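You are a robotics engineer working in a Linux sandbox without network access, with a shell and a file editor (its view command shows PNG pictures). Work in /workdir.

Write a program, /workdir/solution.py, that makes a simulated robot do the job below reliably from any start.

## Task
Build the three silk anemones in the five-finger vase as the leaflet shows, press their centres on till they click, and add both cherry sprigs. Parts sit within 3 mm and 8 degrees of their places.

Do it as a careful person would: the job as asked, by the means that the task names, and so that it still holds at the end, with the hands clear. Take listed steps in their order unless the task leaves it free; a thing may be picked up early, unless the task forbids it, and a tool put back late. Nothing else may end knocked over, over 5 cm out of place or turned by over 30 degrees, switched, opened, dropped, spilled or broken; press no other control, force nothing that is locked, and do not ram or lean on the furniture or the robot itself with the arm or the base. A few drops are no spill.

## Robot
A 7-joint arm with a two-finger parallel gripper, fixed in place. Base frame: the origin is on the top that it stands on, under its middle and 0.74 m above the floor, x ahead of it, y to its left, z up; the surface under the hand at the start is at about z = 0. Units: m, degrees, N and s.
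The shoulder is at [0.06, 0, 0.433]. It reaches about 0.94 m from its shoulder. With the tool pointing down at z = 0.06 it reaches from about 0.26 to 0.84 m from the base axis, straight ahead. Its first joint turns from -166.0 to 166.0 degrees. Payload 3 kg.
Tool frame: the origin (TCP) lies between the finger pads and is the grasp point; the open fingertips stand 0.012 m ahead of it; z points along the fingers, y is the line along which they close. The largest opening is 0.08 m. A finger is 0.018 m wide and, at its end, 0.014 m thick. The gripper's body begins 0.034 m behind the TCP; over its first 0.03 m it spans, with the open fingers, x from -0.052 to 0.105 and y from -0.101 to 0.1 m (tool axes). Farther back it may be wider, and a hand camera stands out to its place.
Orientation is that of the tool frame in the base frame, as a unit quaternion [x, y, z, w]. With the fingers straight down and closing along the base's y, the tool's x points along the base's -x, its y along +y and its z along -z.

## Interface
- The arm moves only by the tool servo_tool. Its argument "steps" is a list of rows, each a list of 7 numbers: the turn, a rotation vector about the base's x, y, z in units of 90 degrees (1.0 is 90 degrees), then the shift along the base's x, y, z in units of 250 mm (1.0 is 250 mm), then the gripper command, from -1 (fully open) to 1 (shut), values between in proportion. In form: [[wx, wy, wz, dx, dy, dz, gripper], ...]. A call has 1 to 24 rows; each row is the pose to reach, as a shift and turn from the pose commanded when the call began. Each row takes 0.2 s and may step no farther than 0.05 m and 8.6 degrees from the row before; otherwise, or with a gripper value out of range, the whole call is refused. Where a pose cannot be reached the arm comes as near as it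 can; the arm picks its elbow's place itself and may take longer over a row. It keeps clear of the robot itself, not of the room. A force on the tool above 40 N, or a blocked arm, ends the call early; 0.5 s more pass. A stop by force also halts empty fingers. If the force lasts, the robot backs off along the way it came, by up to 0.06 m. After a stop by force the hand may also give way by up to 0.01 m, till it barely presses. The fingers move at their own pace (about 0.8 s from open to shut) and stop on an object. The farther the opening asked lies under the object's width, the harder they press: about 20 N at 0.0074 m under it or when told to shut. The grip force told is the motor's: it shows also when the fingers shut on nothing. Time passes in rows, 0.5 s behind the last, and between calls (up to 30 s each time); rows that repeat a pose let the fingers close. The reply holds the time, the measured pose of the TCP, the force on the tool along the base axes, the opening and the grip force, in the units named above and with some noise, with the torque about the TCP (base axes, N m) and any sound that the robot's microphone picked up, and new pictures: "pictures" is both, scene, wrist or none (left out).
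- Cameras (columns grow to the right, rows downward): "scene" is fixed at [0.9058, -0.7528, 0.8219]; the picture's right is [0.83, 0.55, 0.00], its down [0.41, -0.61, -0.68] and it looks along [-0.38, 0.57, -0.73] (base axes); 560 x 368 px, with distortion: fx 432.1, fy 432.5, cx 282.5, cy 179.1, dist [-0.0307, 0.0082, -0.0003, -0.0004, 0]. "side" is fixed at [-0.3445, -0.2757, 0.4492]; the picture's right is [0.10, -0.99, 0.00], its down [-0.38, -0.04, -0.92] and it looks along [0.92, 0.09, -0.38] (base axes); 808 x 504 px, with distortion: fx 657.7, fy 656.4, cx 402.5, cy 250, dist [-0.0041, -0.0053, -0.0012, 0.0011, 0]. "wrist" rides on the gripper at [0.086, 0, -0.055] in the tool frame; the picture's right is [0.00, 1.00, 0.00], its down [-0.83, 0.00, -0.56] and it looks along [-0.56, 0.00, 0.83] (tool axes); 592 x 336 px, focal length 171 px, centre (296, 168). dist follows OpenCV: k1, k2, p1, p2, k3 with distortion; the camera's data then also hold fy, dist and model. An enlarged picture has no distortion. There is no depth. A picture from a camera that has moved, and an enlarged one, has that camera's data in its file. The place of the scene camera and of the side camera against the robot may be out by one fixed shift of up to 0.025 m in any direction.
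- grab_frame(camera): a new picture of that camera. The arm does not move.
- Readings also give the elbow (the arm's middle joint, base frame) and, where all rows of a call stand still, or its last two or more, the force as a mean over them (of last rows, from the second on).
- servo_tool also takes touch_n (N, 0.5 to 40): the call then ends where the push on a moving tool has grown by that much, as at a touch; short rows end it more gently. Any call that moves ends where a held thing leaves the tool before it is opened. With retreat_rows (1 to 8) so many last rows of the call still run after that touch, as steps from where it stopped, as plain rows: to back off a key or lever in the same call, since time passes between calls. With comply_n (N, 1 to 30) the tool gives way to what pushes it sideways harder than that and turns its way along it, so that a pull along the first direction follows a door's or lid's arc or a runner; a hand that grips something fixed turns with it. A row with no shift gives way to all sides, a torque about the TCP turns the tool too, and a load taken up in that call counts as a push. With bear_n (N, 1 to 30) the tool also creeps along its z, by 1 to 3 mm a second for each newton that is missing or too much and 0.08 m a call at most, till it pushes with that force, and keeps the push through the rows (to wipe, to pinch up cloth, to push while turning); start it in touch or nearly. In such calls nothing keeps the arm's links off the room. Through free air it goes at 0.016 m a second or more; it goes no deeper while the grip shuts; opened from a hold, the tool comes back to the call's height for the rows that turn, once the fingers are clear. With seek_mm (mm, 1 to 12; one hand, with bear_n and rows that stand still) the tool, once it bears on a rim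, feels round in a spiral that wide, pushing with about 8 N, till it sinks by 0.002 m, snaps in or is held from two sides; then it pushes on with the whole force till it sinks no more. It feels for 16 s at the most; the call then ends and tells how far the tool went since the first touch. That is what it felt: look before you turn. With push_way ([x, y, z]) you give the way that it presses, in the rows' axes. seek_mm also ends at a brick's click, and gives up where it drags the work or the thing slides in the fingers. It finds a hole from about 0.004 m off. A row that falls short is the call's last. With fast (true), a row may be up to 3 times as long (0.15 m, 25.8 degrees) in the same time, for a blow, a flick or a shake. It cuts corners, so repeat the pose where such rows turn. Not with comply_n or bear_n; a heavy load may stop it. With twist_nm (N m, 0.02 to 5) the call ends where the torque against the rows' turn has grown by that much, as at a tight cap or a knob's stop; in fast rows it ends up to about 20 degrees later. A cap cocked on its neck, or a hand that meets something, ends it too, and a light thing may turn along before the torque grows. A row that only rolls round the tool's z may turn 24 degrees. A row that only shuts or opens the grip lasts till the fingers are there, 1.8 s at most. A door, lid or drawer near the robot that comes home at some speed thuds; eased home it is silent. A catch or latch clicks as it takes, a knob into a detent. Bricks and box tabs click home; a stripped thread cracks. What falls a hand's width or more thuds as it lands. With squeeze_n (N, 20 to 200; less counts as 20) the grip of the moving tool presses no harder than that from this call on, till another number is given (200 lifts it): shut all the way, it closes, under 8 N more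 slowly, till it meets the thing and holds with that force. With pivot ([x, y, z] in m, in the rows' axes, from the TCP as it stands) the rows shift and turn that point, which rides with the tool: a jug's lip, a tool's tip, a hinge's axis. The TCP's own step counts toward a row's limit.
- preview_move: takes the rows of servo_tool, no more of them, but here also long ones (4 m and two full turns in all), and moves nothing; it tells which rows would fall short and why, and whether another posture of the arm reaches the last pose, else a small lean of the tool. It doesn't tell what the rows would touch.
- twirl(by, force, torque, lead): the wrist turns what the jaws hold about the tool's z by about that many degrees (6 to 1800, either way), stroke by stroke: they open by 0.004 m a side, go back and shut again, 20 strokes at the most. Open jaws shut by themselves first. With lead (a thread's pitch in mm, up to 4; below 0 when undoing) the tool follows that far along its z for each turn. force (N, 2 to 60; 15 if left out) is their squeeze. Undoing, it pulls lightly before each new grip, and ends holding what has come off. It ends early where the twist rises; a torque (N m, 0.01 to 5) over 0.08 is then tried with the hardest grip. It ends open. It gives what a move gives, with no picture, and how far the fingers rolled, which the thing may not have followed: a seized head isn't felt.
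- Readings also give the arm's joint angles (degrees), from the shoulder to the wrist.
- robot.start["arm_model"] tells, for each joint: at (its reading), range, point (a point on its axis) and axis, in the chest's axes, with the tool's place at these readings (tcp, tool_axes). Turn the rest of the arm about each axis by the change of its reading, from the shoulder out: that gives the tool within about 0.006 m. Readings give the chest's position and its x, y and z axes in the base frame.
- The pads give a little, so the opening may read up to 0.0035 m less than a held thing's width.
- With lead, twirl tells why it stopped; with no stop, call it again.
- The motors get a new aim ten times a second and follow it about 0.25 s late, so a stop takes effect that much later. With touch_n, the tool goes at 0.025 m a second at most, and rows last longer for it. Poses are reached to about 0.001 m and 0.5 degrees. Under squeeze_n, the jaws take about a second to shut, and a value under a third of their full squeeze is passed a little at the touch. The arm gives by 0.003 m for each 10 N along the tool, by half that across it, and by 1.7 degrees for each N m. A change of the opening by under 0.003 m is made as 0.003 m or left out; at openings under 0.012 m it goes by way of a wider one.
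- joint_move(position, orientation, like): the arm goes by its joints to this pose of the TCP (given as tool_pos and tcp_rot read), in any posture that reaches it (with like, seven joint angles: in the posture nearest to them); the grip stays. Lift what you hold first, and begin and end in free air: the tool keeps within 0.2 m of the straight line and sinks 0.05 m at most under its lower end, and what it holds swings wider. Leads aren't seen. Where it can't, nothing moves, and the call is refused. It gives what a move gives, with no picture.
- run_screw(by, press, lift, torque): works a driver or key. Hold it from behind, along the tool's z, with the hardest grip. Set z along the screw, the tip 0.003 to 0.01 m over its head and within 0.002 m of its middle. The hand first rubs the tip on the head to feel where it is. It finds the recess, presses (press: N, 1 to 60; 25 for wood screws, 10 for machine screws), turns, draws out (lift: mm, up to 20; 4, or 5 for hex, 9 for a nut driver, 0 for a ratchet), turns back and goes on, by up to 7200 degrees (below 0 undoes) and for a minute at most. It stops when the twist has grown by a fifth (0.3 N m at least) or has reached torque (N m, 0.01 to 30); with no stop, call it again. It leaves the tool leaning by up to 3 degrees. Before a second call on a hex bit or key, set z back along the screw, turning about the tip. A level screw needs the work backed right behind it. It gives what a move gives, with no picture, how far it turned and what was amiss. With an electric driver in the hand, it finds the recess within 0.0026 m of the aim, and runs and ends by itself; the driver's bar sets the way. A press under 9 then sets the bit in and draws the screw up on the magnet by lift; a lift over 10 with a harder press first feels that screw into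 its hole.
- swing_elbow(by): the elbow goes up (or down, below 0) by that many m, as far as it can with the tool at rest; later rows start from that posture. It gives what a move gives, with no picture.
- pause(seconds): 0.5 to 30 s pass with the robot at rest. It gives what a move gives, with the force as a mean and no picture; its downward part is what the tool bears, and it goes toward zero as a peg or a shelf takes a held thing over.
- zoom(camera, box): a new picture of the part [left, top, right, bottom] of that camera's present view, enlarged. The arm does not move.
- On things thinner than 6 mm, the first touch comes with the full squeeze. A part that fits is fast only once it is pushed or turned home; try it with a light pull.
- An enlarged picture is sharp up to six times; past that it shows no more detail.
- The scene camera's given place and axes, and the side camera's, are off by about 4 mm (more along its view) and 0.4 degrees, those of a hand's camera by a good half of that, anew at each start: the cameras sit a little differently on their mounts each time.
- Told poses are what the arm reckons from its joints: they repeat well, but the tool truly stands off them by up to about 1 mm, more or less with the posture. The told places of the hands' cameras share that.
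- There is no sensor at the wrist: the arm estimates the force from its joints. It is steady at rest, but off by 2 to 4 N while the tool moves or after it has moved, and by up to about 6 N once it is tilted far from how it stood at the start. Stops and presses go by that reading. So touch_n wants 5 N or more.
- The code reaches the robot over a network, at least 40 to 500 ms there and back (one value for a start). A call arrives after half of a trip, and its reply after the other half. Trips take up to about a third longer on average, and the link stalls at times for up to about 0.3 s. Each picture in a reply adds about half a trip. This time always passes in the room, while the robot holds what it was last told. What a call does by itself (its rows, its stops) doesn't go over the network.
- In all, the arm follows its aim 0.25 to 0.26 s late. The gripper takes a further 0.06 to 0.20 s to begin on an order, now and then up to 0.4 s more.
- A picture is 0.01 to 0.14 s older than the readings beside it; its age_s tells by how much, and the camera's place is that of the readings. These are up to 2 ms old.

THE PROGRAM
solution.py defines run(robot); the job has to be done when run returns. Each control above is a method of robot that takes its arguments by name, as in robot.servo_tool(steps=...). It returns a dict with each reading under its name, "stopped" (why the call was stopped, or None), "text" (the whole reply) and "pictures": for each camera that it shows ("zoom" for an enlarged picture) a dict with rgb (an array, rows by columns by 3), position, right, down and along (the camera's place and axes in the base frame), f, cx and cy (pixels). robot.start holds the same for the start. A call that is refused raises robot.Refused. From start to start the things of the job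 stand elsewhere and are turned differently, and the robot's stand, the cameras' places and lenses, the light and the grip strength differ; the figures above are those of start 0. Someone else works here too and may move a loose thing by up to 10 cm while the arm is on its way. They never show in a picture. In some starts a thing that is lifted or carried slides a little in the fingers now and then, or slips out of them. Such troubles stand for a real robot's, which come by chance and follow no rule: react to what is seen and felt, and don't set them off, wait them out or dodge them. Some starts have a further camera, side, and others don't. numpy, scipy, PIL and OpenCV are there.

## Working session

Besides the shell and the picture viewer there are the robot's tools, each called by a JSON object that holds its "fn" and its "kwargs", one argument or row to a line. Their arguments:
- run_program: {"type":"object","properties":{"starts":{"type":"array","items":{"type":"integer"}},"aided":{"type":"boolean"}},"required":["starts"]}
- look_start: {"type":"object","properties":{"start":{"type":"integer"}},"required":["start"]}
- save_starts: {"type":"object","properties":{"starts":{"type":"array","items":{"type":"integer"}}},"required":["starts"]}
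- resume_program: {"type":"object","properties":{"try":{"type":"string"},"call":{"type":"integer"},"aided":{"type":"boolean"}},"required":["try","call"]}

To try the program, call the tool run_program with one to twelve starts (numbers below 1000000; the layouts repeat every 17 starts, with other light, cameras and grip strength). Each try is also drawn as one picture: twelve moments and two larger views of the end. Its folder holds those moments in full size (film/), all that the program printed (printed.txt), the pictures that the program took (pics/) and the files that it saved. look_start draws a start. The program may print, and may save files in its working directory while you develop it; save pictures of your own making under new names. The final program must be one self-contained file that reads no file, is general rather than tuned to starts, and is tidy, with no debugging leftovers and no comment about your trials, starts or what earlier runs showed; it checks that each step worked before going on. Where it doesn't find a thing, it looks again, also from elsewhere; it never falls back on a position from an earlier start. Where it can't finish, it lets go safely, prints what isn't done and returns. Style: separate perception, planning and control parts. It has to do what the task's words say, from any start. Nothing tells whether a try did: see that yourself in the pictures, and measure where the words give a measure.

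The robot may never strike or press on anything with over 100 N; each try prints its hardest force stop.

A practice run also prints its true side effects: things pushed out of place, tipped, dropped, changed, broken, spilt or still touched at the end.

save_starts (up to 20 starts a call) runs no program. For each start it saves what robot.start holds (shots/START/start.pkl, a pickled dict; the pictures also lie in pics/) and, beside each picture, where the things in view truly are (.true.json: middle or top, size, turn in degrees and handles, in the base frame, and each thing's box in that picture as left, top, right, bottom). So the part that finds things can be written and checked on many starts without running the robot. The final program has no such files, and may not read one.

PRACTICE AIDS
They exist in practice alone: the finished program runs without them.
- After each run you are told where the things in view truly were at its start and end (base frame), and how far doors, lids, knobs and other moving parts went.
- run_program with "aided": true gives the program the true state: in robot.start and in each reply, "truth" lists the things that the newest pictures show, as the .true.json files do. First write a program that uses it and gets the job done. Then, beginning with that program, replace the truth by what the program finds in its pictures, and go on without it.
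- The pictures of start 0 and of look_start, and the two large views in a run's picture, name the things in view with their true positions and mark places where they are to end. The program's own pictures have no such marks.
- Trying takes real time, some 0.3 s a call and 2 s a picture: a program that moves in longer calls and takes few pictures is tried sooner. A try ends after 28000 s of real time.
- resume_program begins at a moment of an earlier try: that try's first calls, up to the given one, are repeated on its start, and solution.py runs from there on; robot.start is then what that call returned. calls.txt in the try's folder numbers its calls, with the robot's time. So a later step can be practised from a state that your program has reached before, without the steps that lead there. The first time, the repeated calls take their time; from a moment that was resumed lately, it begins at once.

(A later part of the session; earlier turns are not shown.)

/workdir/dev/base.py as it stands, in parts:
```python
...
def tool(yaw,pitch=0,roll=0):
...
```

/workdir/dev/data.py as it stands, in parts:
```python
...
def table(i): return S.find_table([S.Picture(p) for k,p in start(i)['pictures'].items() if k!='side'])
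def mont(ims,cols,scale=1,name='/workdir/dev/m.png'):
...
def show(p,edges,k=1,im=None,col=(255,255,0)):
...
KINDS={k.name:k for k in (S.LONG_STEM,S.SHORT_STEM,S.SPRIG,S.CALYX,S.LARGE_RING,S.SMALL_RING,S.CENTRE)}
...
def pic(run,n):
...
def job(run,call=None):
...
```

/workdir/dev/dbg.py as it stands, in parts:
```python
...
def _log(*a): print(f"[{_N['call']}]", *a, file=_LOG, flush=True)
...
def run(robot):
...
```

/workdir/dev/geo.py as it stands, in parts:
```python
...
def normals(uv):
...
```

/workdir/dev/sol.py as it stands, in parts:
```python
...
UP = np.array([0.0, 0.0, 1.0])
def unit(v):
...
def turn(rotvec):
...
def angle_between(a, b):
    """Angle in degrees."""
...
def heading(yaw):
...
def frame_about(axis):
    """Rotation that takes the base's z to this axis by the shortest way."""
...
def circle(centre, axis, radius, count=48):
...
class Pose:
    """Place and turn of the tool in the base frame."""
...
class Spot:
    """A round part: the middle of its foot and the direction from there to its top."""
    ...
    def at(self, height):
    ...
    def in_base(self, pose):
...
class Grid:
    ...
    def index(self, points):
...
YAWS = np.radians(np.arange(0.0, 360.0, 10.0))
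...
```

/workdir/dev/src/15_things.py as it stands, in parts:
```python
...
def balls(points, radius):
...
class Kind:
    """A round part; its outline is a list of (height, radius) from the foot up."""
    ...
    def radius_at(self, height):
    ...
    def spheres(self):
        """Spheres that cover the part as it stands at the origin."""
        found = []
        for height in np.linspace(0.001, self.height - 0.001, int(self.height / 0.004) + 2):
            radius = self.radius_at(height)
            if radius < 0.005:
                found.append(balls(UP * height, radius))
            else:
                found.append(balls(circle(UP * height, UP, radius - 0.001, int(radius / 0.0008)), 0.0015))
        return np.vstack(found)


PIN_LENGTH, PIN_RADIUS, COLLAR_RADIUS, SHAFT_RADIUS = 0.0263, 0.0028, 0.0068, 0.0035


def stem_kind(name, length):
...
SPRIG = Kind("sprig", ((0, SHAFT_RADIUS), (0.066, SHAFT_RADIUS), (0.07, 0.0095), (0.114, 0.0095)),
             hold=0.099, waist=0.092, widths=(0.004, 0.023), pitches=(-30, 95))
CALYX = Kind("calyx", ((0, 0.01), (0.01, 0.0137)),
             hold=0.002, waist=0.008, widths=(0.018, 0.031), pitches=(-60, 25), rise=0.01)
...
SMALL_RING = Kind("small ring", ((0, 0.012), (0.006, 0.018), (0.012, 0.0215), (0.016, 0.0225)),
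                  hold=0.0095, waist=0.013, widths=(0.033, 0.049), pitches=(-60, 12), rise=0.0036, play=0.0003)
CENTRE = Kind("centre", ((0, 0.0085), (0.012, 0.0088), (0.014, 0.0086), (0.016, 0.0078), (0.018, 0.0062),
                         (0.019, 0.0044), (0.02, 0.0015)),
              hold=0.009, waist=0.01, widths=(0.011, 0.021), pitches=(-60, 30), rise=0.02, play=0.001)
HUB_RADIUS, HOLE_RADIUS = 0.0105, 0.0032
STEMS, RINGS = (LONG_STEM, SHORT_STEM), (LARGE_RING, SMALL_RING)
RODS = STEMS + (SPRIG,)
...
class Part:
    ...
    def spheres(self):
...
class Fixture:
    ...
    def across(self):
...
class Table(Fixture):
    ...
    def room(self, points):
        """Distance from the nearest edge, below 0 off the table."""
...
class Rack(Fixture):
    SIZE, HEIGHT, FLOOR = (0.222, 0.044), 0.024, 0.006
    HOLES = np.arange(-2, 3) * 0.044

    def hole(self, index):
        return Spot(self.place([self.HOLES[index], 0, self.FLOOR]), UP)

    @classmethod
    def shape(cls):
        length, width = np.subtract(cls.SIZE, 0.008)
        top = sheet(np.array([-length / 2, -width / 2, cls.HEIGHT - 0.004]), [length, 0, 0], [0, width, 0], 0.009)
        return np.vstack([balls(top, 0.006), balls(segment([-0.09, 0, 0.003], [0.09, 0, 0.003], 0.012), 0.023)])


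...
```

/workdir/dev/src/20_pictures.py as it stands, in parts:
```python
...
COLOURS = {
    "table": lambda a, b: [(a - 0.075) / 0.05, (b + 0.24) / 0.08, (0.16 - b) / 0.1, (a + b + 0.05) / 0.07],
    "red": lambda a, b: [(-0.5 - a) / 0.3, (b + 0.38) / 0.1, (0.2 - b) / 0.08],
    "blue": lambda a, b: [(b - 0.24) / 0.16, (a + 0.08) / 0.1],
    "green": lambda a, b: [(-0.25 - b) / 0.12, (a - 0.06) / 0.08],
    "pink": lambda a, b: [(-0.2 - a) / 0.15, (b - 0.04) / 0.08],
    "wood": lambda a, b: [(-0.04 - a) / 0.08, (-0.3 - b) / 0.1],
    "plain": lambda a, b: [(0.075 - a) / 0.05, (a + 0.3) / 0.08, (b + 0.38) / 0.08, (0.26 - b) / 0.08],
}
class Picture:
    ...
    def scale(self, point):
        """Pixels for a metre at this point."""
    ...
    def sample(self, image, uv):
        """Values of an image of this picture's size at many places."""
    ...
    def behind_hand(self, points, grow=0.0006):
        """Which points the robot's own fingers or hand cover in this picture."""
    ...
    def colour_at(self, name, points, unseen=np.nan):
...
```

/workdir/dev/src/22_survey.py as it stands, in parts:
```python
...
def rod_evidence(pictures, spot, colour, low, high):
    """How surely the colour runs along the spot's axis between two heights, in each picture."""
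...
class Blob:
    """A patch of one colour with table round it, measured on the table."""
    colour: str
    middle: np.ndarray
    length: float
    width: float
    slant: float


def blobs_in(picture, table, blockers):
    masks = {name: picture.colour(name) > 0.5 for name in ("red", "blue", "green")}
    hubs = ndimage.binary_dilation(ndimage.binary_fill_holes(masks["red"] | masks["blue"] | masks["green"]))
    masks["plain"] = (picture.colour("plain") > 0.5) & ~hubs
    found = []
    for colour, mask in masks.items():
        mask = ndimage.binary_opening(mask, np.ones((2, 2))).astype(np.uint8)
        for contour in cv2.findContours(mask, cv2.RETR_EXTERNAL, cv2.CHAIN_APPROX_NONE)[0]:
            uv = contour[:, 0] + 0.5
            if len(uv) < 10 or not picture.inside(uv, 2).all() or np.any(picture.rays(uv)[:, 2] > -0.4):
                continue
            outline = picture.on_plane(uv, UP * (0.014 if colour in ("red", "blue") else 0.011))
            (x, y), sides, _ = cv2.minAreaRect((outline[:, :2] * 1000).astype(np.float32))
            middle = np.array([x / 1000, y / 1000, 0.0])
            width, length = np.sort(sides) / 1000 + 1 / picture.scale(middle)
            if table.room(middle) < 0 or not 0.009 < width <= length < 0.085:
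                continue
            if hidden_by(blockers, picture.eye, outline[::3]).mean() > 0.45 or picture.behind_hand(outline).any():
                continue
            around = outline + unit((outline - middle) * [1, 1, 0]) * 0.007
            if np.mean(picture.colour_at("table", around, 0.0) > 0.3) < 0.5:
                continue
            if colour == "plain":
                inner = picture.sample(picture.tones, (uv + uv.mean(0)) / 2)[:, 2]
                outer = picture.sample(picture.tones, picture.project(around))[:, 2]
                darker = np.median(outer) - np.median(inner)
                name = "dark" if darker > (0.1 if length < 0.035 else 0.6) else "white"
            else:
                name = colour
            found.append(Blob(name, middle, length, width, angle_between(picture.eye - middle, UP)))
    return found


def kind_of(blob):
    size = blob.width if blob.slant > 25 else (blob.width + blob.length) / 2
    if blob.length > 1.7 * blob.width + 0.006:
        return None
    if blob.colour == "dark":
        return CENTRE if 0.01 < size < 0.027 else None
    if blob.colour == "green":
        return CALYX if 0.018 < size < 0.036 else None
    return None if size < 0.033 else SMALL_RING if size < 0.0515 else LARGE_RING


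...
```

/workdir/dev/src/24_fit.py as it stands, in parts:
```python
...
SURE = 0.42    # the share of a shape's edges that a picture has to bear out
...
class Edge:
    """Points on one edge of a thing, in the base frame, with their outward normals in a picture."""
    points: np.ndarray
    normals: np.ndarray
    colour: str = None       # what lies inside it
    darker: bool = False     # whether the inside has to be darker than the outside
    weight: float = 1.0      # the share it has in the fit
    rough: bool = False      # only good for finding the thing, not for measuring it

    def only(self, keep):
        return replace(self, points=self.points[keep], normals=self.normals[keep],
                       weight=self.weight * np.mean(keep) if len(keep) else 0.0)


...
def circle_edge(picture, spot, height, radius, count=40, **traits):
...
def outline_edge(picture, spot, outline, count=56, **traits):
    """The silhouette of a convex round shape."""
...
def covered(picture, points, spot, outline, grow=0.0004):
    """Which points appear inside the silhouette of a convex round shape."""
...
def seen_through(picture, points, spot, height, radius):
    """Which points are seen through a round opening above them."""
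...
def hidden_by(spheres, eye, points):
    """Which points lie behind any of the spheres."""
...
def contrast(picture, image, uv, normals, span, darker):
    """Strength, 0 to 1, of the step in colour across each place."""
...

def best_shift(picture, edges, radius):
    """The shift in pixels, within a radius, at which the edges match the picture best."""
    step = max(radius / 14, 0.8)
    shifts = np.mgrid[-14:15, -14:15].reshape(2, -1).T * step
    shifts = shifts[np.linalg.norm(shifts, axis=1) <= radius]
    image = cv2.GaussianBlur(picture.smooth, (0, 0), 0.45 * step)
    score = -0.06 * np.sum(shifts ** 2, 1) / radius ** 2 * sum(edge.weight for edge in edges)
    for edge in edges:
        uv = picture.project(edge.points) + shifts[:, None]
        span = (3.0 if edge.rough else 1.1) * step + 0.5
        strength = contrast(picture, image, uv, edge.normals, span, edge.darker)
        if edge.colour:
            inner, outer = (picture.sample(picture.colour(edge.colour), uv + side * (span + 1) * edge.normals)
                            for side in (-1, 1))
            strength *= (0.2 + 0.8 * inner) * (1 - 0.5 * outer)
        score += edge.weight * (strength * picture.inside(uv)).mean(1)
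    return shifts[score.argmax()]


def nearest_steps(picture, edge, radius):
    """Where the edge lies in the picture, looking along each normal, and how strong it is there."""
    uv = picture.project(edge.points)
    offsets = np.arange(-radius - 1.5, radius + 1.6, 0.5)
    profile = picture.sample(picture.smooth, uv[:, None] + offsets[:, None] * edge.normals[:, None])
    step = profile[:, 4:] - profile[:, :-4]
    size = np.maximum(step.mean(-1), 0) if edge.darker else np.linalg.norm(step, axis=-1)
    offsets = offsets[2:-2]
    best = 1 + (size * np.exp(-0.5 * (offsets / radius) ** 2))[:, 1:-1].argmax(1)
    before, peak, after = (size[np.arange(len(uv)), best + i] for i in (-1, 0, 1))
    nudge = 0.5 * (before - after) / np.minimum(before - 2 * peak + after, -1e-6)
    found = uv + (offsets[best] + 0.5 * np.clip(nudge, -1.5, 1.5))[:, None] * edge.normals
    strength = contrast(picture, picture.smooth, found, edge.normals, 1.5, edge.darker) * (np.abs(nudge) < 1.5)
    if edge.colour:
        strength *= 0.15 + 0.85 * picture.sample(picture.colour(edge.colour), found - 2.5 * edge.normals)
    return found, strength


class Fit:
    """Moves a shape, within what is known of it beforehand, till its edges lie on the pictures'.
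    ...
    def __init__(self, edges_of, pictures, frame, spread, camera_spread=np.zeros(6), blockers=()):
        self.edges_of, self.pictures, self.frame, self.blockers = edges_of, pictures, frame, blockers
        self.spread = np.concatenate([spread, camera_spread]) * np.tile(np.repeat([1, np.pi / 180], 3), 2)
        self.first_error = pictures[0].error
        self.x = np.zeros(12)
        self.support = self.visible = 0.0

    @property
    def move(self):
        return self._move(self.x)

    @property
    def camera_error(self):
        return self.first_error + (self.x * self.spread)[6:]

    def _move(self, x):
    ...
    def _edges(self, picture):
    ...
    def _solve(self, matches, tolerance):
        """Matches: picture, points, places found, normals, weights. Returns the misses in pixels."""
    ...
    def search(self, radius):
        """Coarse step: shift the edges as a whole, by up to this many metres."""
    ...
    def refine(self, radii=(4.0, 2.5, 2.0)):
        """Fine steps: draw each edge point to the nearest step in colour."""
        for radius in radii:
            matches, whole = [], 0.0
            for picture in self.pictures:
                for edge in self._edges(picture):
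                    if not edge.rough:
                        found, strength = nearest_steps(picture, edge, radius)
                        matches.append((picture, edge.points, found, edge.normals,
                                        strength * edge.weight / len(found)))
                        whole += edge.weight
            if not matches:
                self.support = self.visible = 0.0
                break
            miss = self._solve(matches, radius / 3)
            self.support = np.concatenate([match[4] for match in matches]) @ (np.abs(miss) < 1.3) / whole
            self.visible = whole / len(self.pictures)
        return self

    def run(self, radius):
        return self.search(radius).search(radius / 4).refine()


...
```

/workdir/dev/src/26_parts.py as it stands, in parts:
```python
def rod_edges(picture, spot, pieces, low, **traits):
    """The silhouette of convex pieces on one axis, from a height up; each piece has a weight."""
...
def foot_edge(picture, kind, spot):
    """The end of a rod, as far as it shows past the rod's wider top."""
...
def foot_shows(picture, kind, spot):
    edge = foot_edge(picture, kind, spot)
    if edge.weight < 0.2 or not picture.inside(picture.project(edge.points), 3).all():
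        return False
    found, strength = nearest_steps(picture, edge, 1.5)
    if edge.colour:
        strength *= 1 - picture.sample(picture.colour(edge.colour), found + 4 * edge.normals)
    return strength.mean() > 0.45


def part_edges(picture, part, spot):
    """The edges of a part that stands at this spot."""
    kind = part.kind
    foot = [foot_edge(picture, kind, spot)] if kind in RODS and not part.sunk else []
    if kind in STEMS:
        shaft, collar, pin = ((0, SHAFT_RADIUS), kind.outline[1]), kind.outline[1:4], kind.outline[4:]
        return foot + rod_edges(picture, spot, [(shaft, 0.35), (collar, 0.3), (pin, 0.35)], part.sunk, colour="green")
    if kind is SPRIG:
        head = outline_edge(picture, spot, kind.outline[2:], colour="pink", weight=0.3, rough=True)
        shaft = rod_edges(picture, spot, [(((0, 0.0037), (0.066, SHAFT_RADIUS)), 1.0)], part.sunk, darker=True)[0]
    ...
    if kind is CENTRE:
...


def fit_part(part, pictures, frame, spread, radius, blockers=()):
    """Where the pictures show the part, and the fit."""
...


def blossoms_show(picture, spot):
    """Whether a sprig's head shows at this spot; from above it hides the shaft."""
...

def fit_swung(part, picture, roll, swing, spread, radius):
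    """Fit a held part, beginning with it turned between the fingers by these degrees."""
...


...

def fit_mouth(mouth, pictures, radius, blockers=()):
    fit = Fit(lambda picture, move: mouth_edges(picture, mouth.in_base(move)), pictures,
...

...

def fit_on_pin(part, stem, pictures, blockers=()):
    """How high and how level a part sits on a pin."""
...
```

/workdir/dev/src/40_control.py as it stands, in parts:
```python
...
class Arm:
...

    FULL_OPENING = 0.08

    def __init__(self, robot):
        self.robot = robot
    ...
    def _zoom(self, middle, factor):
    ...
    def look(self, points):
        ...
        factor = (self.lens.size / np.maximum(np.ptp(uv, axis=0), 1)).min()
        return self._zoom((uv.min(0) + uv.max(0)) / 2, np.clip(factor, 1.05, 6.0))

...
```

View /workdir/dev/m.png

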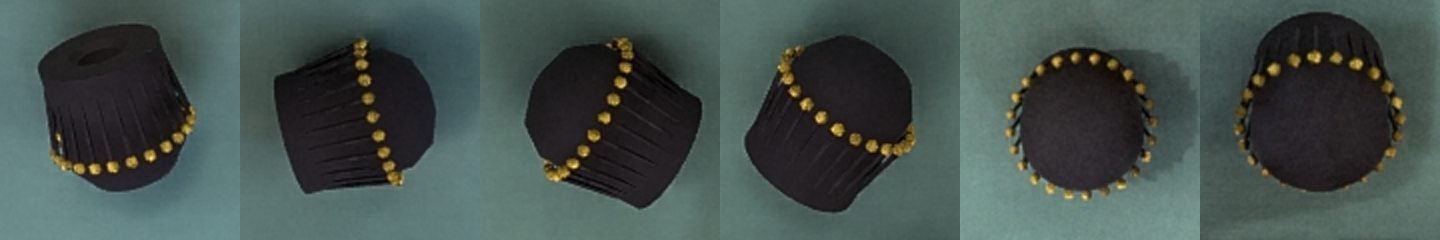

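```bash
cd /workdir && python3 - <<'E'
def sub(f,*pairs):
    s=open(f).read()
    for a,b in pairs:
        if isinstance(a,tuple):
            i=s.index(a[0]); j=s.index(a[1],i) if a[1] else len(s); s=s[:i]+b+s[j:]
        else:
            assert s.count(a)==1,(f,a,s.count(a)); s=s.replace(a,b)
    open(f,'w').write(s)
open('dev/ed.py','w').write('''def sub(f,*pairs):
    f='/workdir/dev/src/'+f if '/' not in f else f
    s=open(f).read()
    for a,b in pairs:
        if isinstance(a,tuple):
            i=s.index(a[0]); j=s.index(a[1],i) if a[1] else len(s); s=s[:i]+b+s[j:]
        else:
            assert s.count(a)==1,(f,a,s.count(a)); s=s.replace(a,b)
    open(f,'w').write(s)
''')
sub('dev/src/15_things.py',
(('        found = []\n        for height in np.linspace(0.001','\n\nPIN_LENGTH'),'''        found = []
        for height in np.linspace(0.001, self.height - 0.001, int(self.height / 0.004) + 2):
            radius = self.radius_at(height)
            if radius < 0.005:
                found.append(balls(UP * height, radius))
            else:
                found.append(balls(circle(UP * height, UP, radius - 0.001, int(radius / 0.0008)), 0.0015))
                found.append(balls(UP * height, min(radius, 0.008, self.height - height)))
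        return np.vstack(found)
'''),
(('CENTRE = Kind(','              hold=0.009'),'''CENTRE = Kind("centre", ((0, 0.0077), (0.005, 0.0079), (0.012, 0.0086), (0.0145, 0.0079), (0.017, 0.006),
                         (0.019, 0.0035), (0.02, 0.001)),
'''),
('HUB_RADIUS, HOLE_RADIUS = 0.0105, 0.0032\n','HUB_RADIUS, HOLE_RADIUS, BEADS_HEIGHT, BEADS_RADIUS = 0.0105, 0.0032, 0.012, 0.0098\n'),
('SIZE, HEIGHT, FLOOR = (0.222, 0.044), 0.024, 0.006','SIZE, HEIGHT, FLOOR, BORE_RADIUS = (0.222, 0.044), 0.024, 0.006, 0.0042'))
sub('dev/src/20_pictures.py',
('''    "plain":''','''    "bark": lambda a, b: [(-0.12 - a) / 0.1, (0.02 - b) / 0.1],
    "gold": lambda a, b: [(-0.04 - a) / 0.08, (-0.55 - b) / 0.15],
    "plain":'''))
sub('dev/src/24_fit.py',
('''    rough: bool = False      # only good for finding the thing, not for measuring it
''','''    rough: bool = False      # only good for finding the thing, not for measuring it
    beads: bool = False      # a string of beads of the colour, not a step in colour
'''),
('''def best_shift(picture, edges, radius):''','''def bead_share(picture, edge, uv, blur=0.0):
    """How much of the beads' colour shows round each place."""
    blur = max(blur, 0.0005 * picture.scale(edge.points[0]))
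    return picture.sample(cv2.GaussianBlur(picture.colour(edge.colour), (0, 0), blur), uv) * 3


def best_shift(picture, edges, radius):'''),
('''        if edge.colour:
            inner, outer = (picture''','''        if edge.beads:
            strength = np.minimum(bead_share(picture, edge, uv, 0.45 * step), 1)
        elif edge.colour:
            inner, outer = (picture'''),
(('    profile = picture.sample(picture.smooth, uv[:, None] + offsets','    offsets = offsets[2:-2]'),'''    across = uv[:, None] + offsets[:, None] * edge.normals[:, None]
    profile = picture.sample(picture.smooth, across)
    step = profile[:, 4:] - profile[:, :-4]
    size = np.maximum(step.mean(-1), 0) if edge.darker else np.linalg.norm(step, axis=-1)
    if edge.beads:
        size = bead_share(picture, edge, across[:, 2:-2])
'''),
('''    strength = contrast(picture, picture.smooth, found, edge.normals, 1.5, edge.darker) * (np.abs(nudge) < 1.5)
''','''    if edge.beads:
        return found, np.minimum(peak, 1) * (np.abs(nudge) < 1.5)
    strength = contrast(picture, picture.smooth, found, edge.normals, 1.5, edge.darker) * (np.abs(nudge) < 1.5)
'''),
('''        self.support = self.visible = 0.0

    @property
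    def move''','''        self.support = self.visible = 0.0
        self.supports = [0.0] * len(pictures)

    @property
    def score(self):
        """For telling rival fits apart."""
        return self.support * min(self.visible, 1.0)

    @property
    def move'''),
(('            matches, whole = [], 0.0\n','    def run(self, radius)'),'''            matches, whole = [], dict.fromkeys(self.pictures, 1e-9)
            for picture in self.pictures:
                for edge in self._edges(picture):
                    if not edge.rough:
                        found, strength = nearest_steps(picture, edge, radius)
                        matches.append((picture, edge.points, found, edge.normals,
                                        strength * edge.weight / len(found)))
                        whole[picture] += edge.weight
            if not matches:
                self.support = self.visible = 0.0
                break
            borne = np.concatenate([match[4] for match in matches]) * (np.abs(self._solve(matches, radius / 3)) < 1.3)
            self.support, self.visible = borne.sum() / sum(whole.values()), np.mean(list(whole.values()))
            self.supports = [borne[[match[0] is picture for match in matches for _ in match[4]]].sum() / whole[picture]
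                             for picture in self.pictures]
        return self

'''))
sub('dev/src/26_parts.py',
(('def part_edges(picture','def fit_part('),'''def stick_edges(picture, part, spot):
    """The edges of a stem or a sprig; where it stands in a hole, that hole's rim is one of them."""
    kind = part.kind
    if part.sunk:
        end = circle_edge(picture, spot, part.sunk, Rack.BORE_RADIUS, 24, darker=True, weight=0.5)
        end = end.only(~covered(picture, end.points, spot, ((part.sunk, SHAFT_RADIUS), (0.06, SHAFT_RADIUS)), 0.0)
                       & ~covered(picture, end.points, spot, kind.outline[2:], 0.002))
    else:
        end = foot_edge(picture, kind, spot)
    if kind in STEMS:
        shaft, collar, pin = ((0, SHAFT_RADIUS), kind.outline[1]), kind.outline[1:4], kind.outline[4:]
        return [end] + rod_edges(picture, spot, [(shaft, 0.35), (collar, 0.3), (pin, 0.35)], part.sunk, colour="green")
    head = outline_edge(picture, spot, kind.outline[2:], colour="pink", weight=0.3, rough=True)
    shaft = rod_edges(picture, spot, [(((0, 0.0037), (0.066, SHAFT_RADIUS)), 0.9)], part.sunk, darker=True)[0]
    return [end, head, shaft.only(~covered(picture, shaft.points, spot, kind.outline[2:], 0.003))]


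def centre_edges(picture, spot):
    """Its string of gold beads, and its dark outline away from them."""
    beads = circle_edge(picture, spot, BEADS_HEIGHT, BEADS_RADIUS, 48, colour="gold", beads=True, weight=0.7)
    body = outline_edge(picture, spot, CENTRE.outline, darker=True, weight=0.8)
    heights = (body.points - spot.foot) @ spot.axis
    return [beads.only(~hidden_by(balls(spot.at(np.array([0.006, 0.0115])), 0.0085), picture.eye, beads.points)),
            body.only((heights < 0.006) | (heights > 0.0145)), replace(body, rough=True, weight=0.3)]


def part_edges(picture, part, spot):
    """The edges of a part at this spot."""
    kind = part.kind
    if kind in RODS:
        return stick_edges(picture, part, spot)
    if kind is CENTRE:
        return centre_edges(picture, spot)
    facing = unit(picture.eye - spot.foot) @ spot.axis
    face = kind.rise if facing > 0 else 0.0
    hole = circle_edge(picture, spot, face, HOLE_RADIUS, 24, darker=True, weight=0.4 * min(1, 2 * abs(facing)))
    if kind is CALYX:
        rim = (circle_edge(picture, spot, face, 0.0135, 64) if facing > 0.4
               else outline_edge(picture, spot, kind.outline))
        return [replace(rim, colour="green", weight=0.6), hole]
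    hub = circle_edge(picture, spot, face, HUB_RADIUS, 48, weight=1.5 * hole.weight)
    petals = outline_edge(picture, spot, [(height - 0.001, radius - 0.001) for height, radius in kind.outline[1:]],
                          colour=part.colour if part.colour in COLOURS else "plain", weight=0.6, rough=True)
    return [petals] + [edge.only(seen_through(picture, edge.points, spot, kind.height - 0.001, kind.radius - 0.001)
                                 | (facing < 0)) for edge in (hub, hole)]


'''),
(('def fit_swung(','def fit_mouth('),'''def fit_from(part, start, picture, spread, radius):
    """Fit a held part, beginning with it at this spot."""
    fit = Fit(lambda picture, move: part_edges(picture, part, start.in_base(move)), [picture], picture.tool, spread)
    fit.search(radius).refine((9, 7, 6, 5, 4, 3, 2.5, 2))
    return start.in_base(fit.move), fit


def swung(spot, tool, roll, swing):
    """The spot turned between the fingers by these degrees."""
    R = turn(tool.R @ np.radians([roll, swing, 0]))
    return spot.in_base(Pose(tool.p - R @ tool.p, R))


def slid(kind, spot, picture, length):
    """A held rod slid down by this length and swung so that its foot shows at the same place."""
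    sight, grip = unit(spot.foot - picture.eye), spot.at(kind.hold)
    foot = spot.foot + sight * length / max(-sight @ spot.axis, 0.3)
    return Spot(foot, unit(grip - foot))


def fit_held_rod(part, picture):
    """The nearest swing at which the rod's foot shows; a stem's collar then tells how far it has slid."""
    def sound(found):
        return found[1].support > SURE and foot_shows(picture, part.kind, found[0])
    first = fit_part(part, [picture], picture.tool, [0.001, 0.0007, 0.001, 1.5, 2, 0], 0.005)
    others = (fit_from(part, swung(part.spot, picture.tool, 0, swing), picture, [0.002, 0.002, 0.004, 3, 3, 0], 0.004)
              for size in range(0, 28, 3) for swing in {size, -size})
    spot, fit = best = next(filter(sound, chain([first], others)), first)
    if part.kind in STEMS and fit.support < 0.8:
        for length in (-0.008, -0.004, 0.004, 0.008, 0.012, 0.016):
            other = fit_from(part, slid(part.kind, spot, picture, length), picture, [0.001] * 3 + [1, 1, 0], 0.002)
            if sound(other) and other[1].support > max(fit.support + 0.12, best[1].support):
                best = other
    return best


def fit_held(part, picture):
    """Where the part sits in the fingers; it may have slid or swung since it was last seen."""
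    if part.kind in RODS:
        return fit_held_rod(part, picture)
    spot, best = fit_part(part, [picture], picture.tool, [0.002, 0.0007, 0.001, 1.5, 4, 0], 0.005)
    score = best.score + 0.06
    for roll, swing in [(roll, swing) for swing in (0, -16, 16, -32, 32) for roll in (0, -12, 12)]:
        if best.support > 0.72:
            break
        other, fit = fit_from(part, swung(part.spot, picture.tool, roll, swing), picture,
                              [0.005, 0.002, 0.005, 12, 12, 0], 0.012)
        if fit.score - 0.002 * abs(swing) > score:
            spot, best, score = other, fit, fit.score - 0.002 * abs(swing)
    return spot, best


def still_held(part, picture, blockers):
    """False where the picture shows that the held part has left its spot."""
    if part.kind in RODS:
        points = part.spot.at(part.sunk + np.linspace(0.002, 0.012, 6))
        points = points[~picture.behind_hand(points, 0.0015) & ~hidden_by(blockers, picture.eye, points)]
        own = sum(picture.colour_at(name, points, 1.0) for name in (("bark", "pink"), ("green",))[part.kind in STEMS])
        return len(points) < 3 or np.mean(own > 0.3) > 0.4
    spot, fit = fit_part(part, [picture], picture.tool, [0.002, 0.001, 0.001, 3, 4, 0], 0.005)
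    return fit.support > 0.3 and np.linalg.norm(np.cross(spot.foot - part.spot.foot, part.spot.axis)) < 0.003


'''),
(('def fit_on_pin(','\n\n# ====='),'''def sits_home(part, stack, pictures, blockers):
    """Whether the pictures show the part at its spot on top of the stack, or in the empty tube."""
    if part.kind is SPRIG:
        return all(blossoms_show(picture, part.spot) for picture in pictures)
    frame = Pose(part.spot.at(part.sunk), frame_about(part.spot.axis))
    if not stack:
        return fit_part(part, pictures, frame, [0.0005, 0.0005, 0.002, 1, 1, 0], 0.006, blockers)[1].support > 0.35
    stem, bare = stack[0], part.kind is not CENTRE

    def edges_of(picture, move):
        return [edge.only(~(bare & covered(picture, edge.points, stem.spot, stem.kind.outline[4:])))
                for edge in part_edges(picture, part, part.spot.in_base(move))]
    aside = 0.0004 * len(pictures)
    fit = Fit(edges_of, pictures, frame, [aside, aside, 0.004, 2, 2, 0], blockers=blockers).run(0.006)
    spot = part.spot.in_base(fit.move)
    height = (spot.foot - part.spot.foot) @ part.spot.axis
    _log("SEAT", part, round(height * 1000, 2), angle_between(spot.axis, part.spot.axis).round(1), round(fit.support, 2))
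    return (fit.support > 0.35 and angle_between(spot.axis, part.spot.axis) < 10
            and (abs(height) < 0.0023 if bare else -0.004 < height < 0.008))


def resting_spots(kind, place, pictures):
    """The ways in which a part that shows at this place may lie there, the likeliest first."""
    if kind in RODS:
        seen_at, test = (0.092, ("bark", 0.005, 0.06)) if kind is SPRIG else (kind.height / 2, ("green", 0.01, 0.11))
        spots = [Spot(place + UP * 0.006 - axis * seen_at, axis) for axis in heading(np.radians(range(0, 360, 4)))]
        evidence = np.array([rod_evidence(pictures, spot, *test) for spot in spots])
        evidence = ndimage.gaussian_filter1d(evidence, 1.5, mode="wrap")
        peaks = np.flatnonzero(evidence == ndimage.maximum_filter1d(evidence, 15, mode="wrap"))
        return [spots[i] for i in peaks[np.argsort(-evidence[peaks])[:2]]]
    tilts = np.radians([40, 75, 105, 140] if kind in RINGS else [90])
    axes = [UP, -UP] + [UP * np.cos(tilt) + side * np.sin(tilt) for tilt in tilts for side in heading(YAWS[::4])]
    lowest = [min(height * axis[2] - radius * np.hypot(*axis[:2]) for height, radius in kind.outline) for axis in axes]
    return [Spot(place - axis * [1, 1, 0] * kind.height / 2 - UP * low, axis) for axis, low in zip(axes, lowest)]


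def fit_fallen(kind, colour, spots, pictures, blockers):
    """The part as it lies, fitted from the best of several first guesses; None if none holds."""
    found, score = None, 0.3
    for start in spots:
        part, tilt = Part(kind, colour, start), 6 if kind in RODS else 12
        part.spot, fit = fit_part(part, pictures, Pose(part.middle, np.eye(3)), [0.008] * 3 + [tilt] * 3, 0.016, blockers)
        part.spot = start.in_base(fit.refine((6, 5, 4, 3, 2.5, 2)).move)
        if fit.score > score and min(fit.supports) > 0.25 and part.spheres()[:, 2].min() > -0.004:
            found, score = part, fit.score
        if score > 0.7 and kind not in RODS:
            break
    _log("FALLEN", kind.name, found and (found.middle * 1000, found.spot.axis), round(score, 2))
    return found
'''))
sub('dev/src/22_survey.py',
('for name in ("red", "blue", "green")}','for name in ("red", "blue", "green", "pink")}'),
('''        mask = ndimage.binary_opening(mask, np.ones((2, 2))).astype(np.uint8)
''','''        mask = ndimage.binary_closing(mask, iterations=3) if colour == "pink" else mask
        mask = ndimage.binary_opening(mask, np.ones((2, 2))).astype(np.uint8)
'''),
('if table.room(middle) < 0 or not 0.009 < width <= length < 0.085:','if table.room(middle) < 0 or width < 0.005 or not 0.009 < length < 0.19:'),
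('''            around = outline + unit((outline - middle) * [1, 1, 0]) * 0.007
            if np.mean(picture.colour_at("table", around, 0.0) > 0.3) < 0.5:
                continue
''','''            around = outline + unit((outline - middle) * [1, 1, 0]) * 0.007
            free = np.mean(picture.colour_at("table", around, 0.0) > 0.3)
'''),
('angle_between(picture.eye - middle, UP)))\n    return found','angle_between(picture.eye - middle, UP), free))\n    return found'),
('''    """A patch of one colour with table round it, measured on the table."""''','''    """A patch of one colour, measured on the table."""'''),
('    slant: float\n','    slant: float         # of the line of sight, in degrees from upright\n    free: float          # the share of its outline that borders on bare table\n'),
('''    size = blob.width if blob.slant > 25 else (blob.width + blob.length) / 2
    if blob.length > 1.7 * blob.width + 0.006:''','''    """The small part that the blob is, if it is one that stands by itself."""
    size = blob.width if blob.slant > 25 else (blob.width + blob.length) / 2
    if blob.length > min(1.7 * blob.width + 0.006, 0.085) or blob.free < 0.5 or blob.colour == "pink":'''))
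open('dev/src/22_survey.py','a').write('''

def likely_places(kind, colour, pictures, table, blockers):
    """Where on the table the pictures show something of this part's colour and size."""
    size = 0.045 if kind is SPRIG else max(kind.height, 2 * kind.radius)
    groups = []
    for blob in sorted((blob for picture in pictures for blob in blobs_in(picture, table, blockers)),
                       key=lambda blob: abs(blob.length - size) / size + blob.slant / 100 - blob.free):
        if blob.colour == colour and 0.55 * size < blob.length < 1.7 * size + 0.005 and blob.free > 0.15:
            if all(np.linalg.norm(blob.middle - other) > 0.02 for other in groups):
                groups.append(blob.middle)
    return groups
''')
sub('dev/src/40_control.py',
('''        return self._zoom((uv.min(0) + uv.max(0)) / 2, np.clip(factor, 1.05, 6.0))''','''        factor = min(factor, self.FINEST / self.lens.scale(np.mean(points, 0)))
        return self._zoom((uv.min(0) + uv.max(0)) / 2, np.clip(factor, 1.05, 6.0))'''),
('    FULL_OPENING = 0.08\n','    FULL_OPENING = 0.08\n    FINEST = 5500.0      # pixels for a metre; finer pictures show more than the known shapes hold\n'))
E
dev/build.sh dev/dbg.py; cd dev; cat > t.py <<'E'
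from data import *
import re,time
np.set_printoptions(precision=2,suppress=True,linewidth=220)
S._log=lambda *a: res.append(a)
ims=[]
for r in ('022_start3','022_start9','022_start15'):
    j=job(r,9999); s=j.scene; fixed=s.spheres(s.loose); L=open(f'/workdir/runs/{r}/log.txt').read()
    for m in re.finditer(r'LIES (.*?) \[(\d+), (\d+)\] \[(.*)\]\n(?:.*\n)*?.*CLOSE .*? \[(\d+), (\d+)\] \[(.*?)\]',L):
        if not m[4]: continue
        name=m[1]; col=name.split()[0] if 'ring' in name else {'calyx':'green','centre':'dark','sprig':'pink'}.get(name,'green')
        kind=KINDS[name.split(' ',1)[1] if 'ring' in name else name]; at=np.array(m[7].split(),float)
        far=[pic(r,int(m[k])) for k in (2,3)]; close=[pic(r,int(m[k])) for k in (5,6)]
        pl=S.likely_places(kind,col,far,s.table,fixed); d=[np.linalg.norm((p-at)[:2]) for p in pl]; res=[]; t=time.time()
        ok=d and min(d)<(0.05 if kind is S.SPRIG else 0.025)
        place=pl[np.argmin(d)] if ok else at*[1,1,0]
        part=S.fit_fallen(kind,col,S.resting_spots(kind,place,close),close,fixed)
        print(r[9:],m[5],name,f"n{len(pl)} d{min(d or [9])*1e3:.0f}",part and f"{(part.middle-at)*1e3} {part.spot.axis}",res[-1][-1],f"{time.time()-t:.0f}s")
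        im=show(close[0],S.part_edges(close[0],part,part.spot)) if part else close[0].rgb.copy(); ims.append(im[:,128:464])
mont(ims,9,0.5)
E
python3 t.py
```

```text
3 16 white large ring n2 d3 [ 2.55  1.58 -1.  ] [ 0. -0.  1.] 0.81 0s
3 22 red large ring n2 d5 [ 0.48  4.52 -0.99] [-0. -0.  1.] 0.94 0s
3 28 blue large ring n2 d5 [ 4.63  1.19 -1.  ] [-0. -0.  1.] 0.94 0s
3 34 red small ring n2 d3 [ 1.61 -2.72 -2.  ] [ 0. -0.  1.] 0.97 0s
3 40 blue small ring n2 d7 [-2.84  5.94 -2.  ] [-0.  0.  1.] 0.96 0s
3 47 calyx n3 d5 [-4.8  -0.34 -5.03] [0.01 0.03 1.  ] 0.61 1s
3 53 calyx n3 d5 [ 4.48 -2.03 -5.  ] [-0.  0.  1.] 0.94 0s
3 59 calyx n1 d5 [ 4.17  2.42 -5.  ] [-0. -0.  1.] 0.93 0s
3 65 centre n0 d9000 [-0.11 -0.93 -1.12] [ 0.92  0.38 -0.07] 0.49 1s
3 83 long stem n1 d3 [ -1.     2.74 -25.11] [-1.   -0.07 -0.01] 0.38 0s
3 89 short stem n2 d3 [-1.02 -2.48 -4.01] [-1. -0. -0.] 0.8 0s
3 95 sprig n1 d377 [-3.66 23.81 -4.52] [ 0.17 -0.99  0.02] 0.51 0s
9 16 blue large ring n2 d5 [-2.39 -3.87 -1.  ] [-0.  0.  1.] 0.96 0s
9 22 red large ring n2 d4 [-3.69  1.85 -0.96] [ 0.    0.01 -1.  ] 0.74 0s
9 28 white large ring n2 d2 [-2.43  0.26 -1.01] [-0.  0.  1.] 0.85 0s
9 34 blue small ring n2 d1 [-1.44  0.21 -2.  ] [0. 0. 1.] 0.98 0s
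9 40 red small ring n2 d1 [-1.87  0.53 -2.51] [ 0.    0.03 -1.  ] 0.62 4s
9 46 white small ring n2 d5 [-4.78 -0.67 -0.18] [ 0.24 -0.53 -0.81] 0.66 4s
9 52 calyx n3 d7 None 0.3 1s
9 58 calyx n2 d342 [ 0.3  -0.09 -5.05] [-0.02  0.    1.  ] 0.79 0s
9 64 calyx n1 d4 [-0.64 -4.24 -5.  ] [0. 0. 1.] 0.93 0s
9 70 centre n2 d4 [-0.16 -3.76 -2.27] [-1.   -0.05 -0.01] 0.44 2s
9 88 long stem n1 d3 [-1.62  2.91 -3.98] [-0.91 -0.41 -0.  ] 0.84 0s
9 94 short stem n1 d3 [ 3.05  1.48 -3.99] [-0.31  0.95 -0.  ] 0.8 1s
9 100 sprig n1 d35 [-4.77 -2.62 -4.15] [ 0.62 -0.79 -0.01] 0.88 0s
15 16 red large ring n1 d3 [ 2.53  0.02 -1.  ] [-0. -0.  1.] 0.96 0s
15 22 blue large ring n2 d1 [-0.25  1.46 -1.2 ] [ 0.    0.02 -1.  ] 0.7 0s
15 28 white large ring n2 d5 [-1.43  4.73 -1.  ] [ 0. -0.  1.] 0.87 0s
15 34 white small ring n1 d186 None 0.3 5s
15 40 red small ring n2 d4 [-2.02 -3.04 -2.  ] [ 0. -0.  1.] 0.98 0s
15 46 blue small ring n1 d164 None 0.3 5s
15 52 calyx n1 d8 [-5.39 -5.93 -4.96] [0. 0. 1.] 0.61 1s
15 58 calyx n1 d6 [ 4.74  2.93 -5.  ] [-0. -0.  1.] 0.92 0s
15 77 centre n3 d5 [-2.74 -4.39  0.05] [0.01 0.   1.  ] 0.49 1s
15 83 long stem n2 d5 [ 4.08 -3.24 -4.91] [ 0.62 -0.78  0.02] 0.79 0s
15 89 short stem n1 d6 [ 1.96  5.18 -3.97] [-0.96 -0.28  0.  ] 0.81 0s
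15 95 sprig n2 d33 [ 1.88 -0.04 -3.99] [-0.96  0.28  0.  ] 0.91 0s
```

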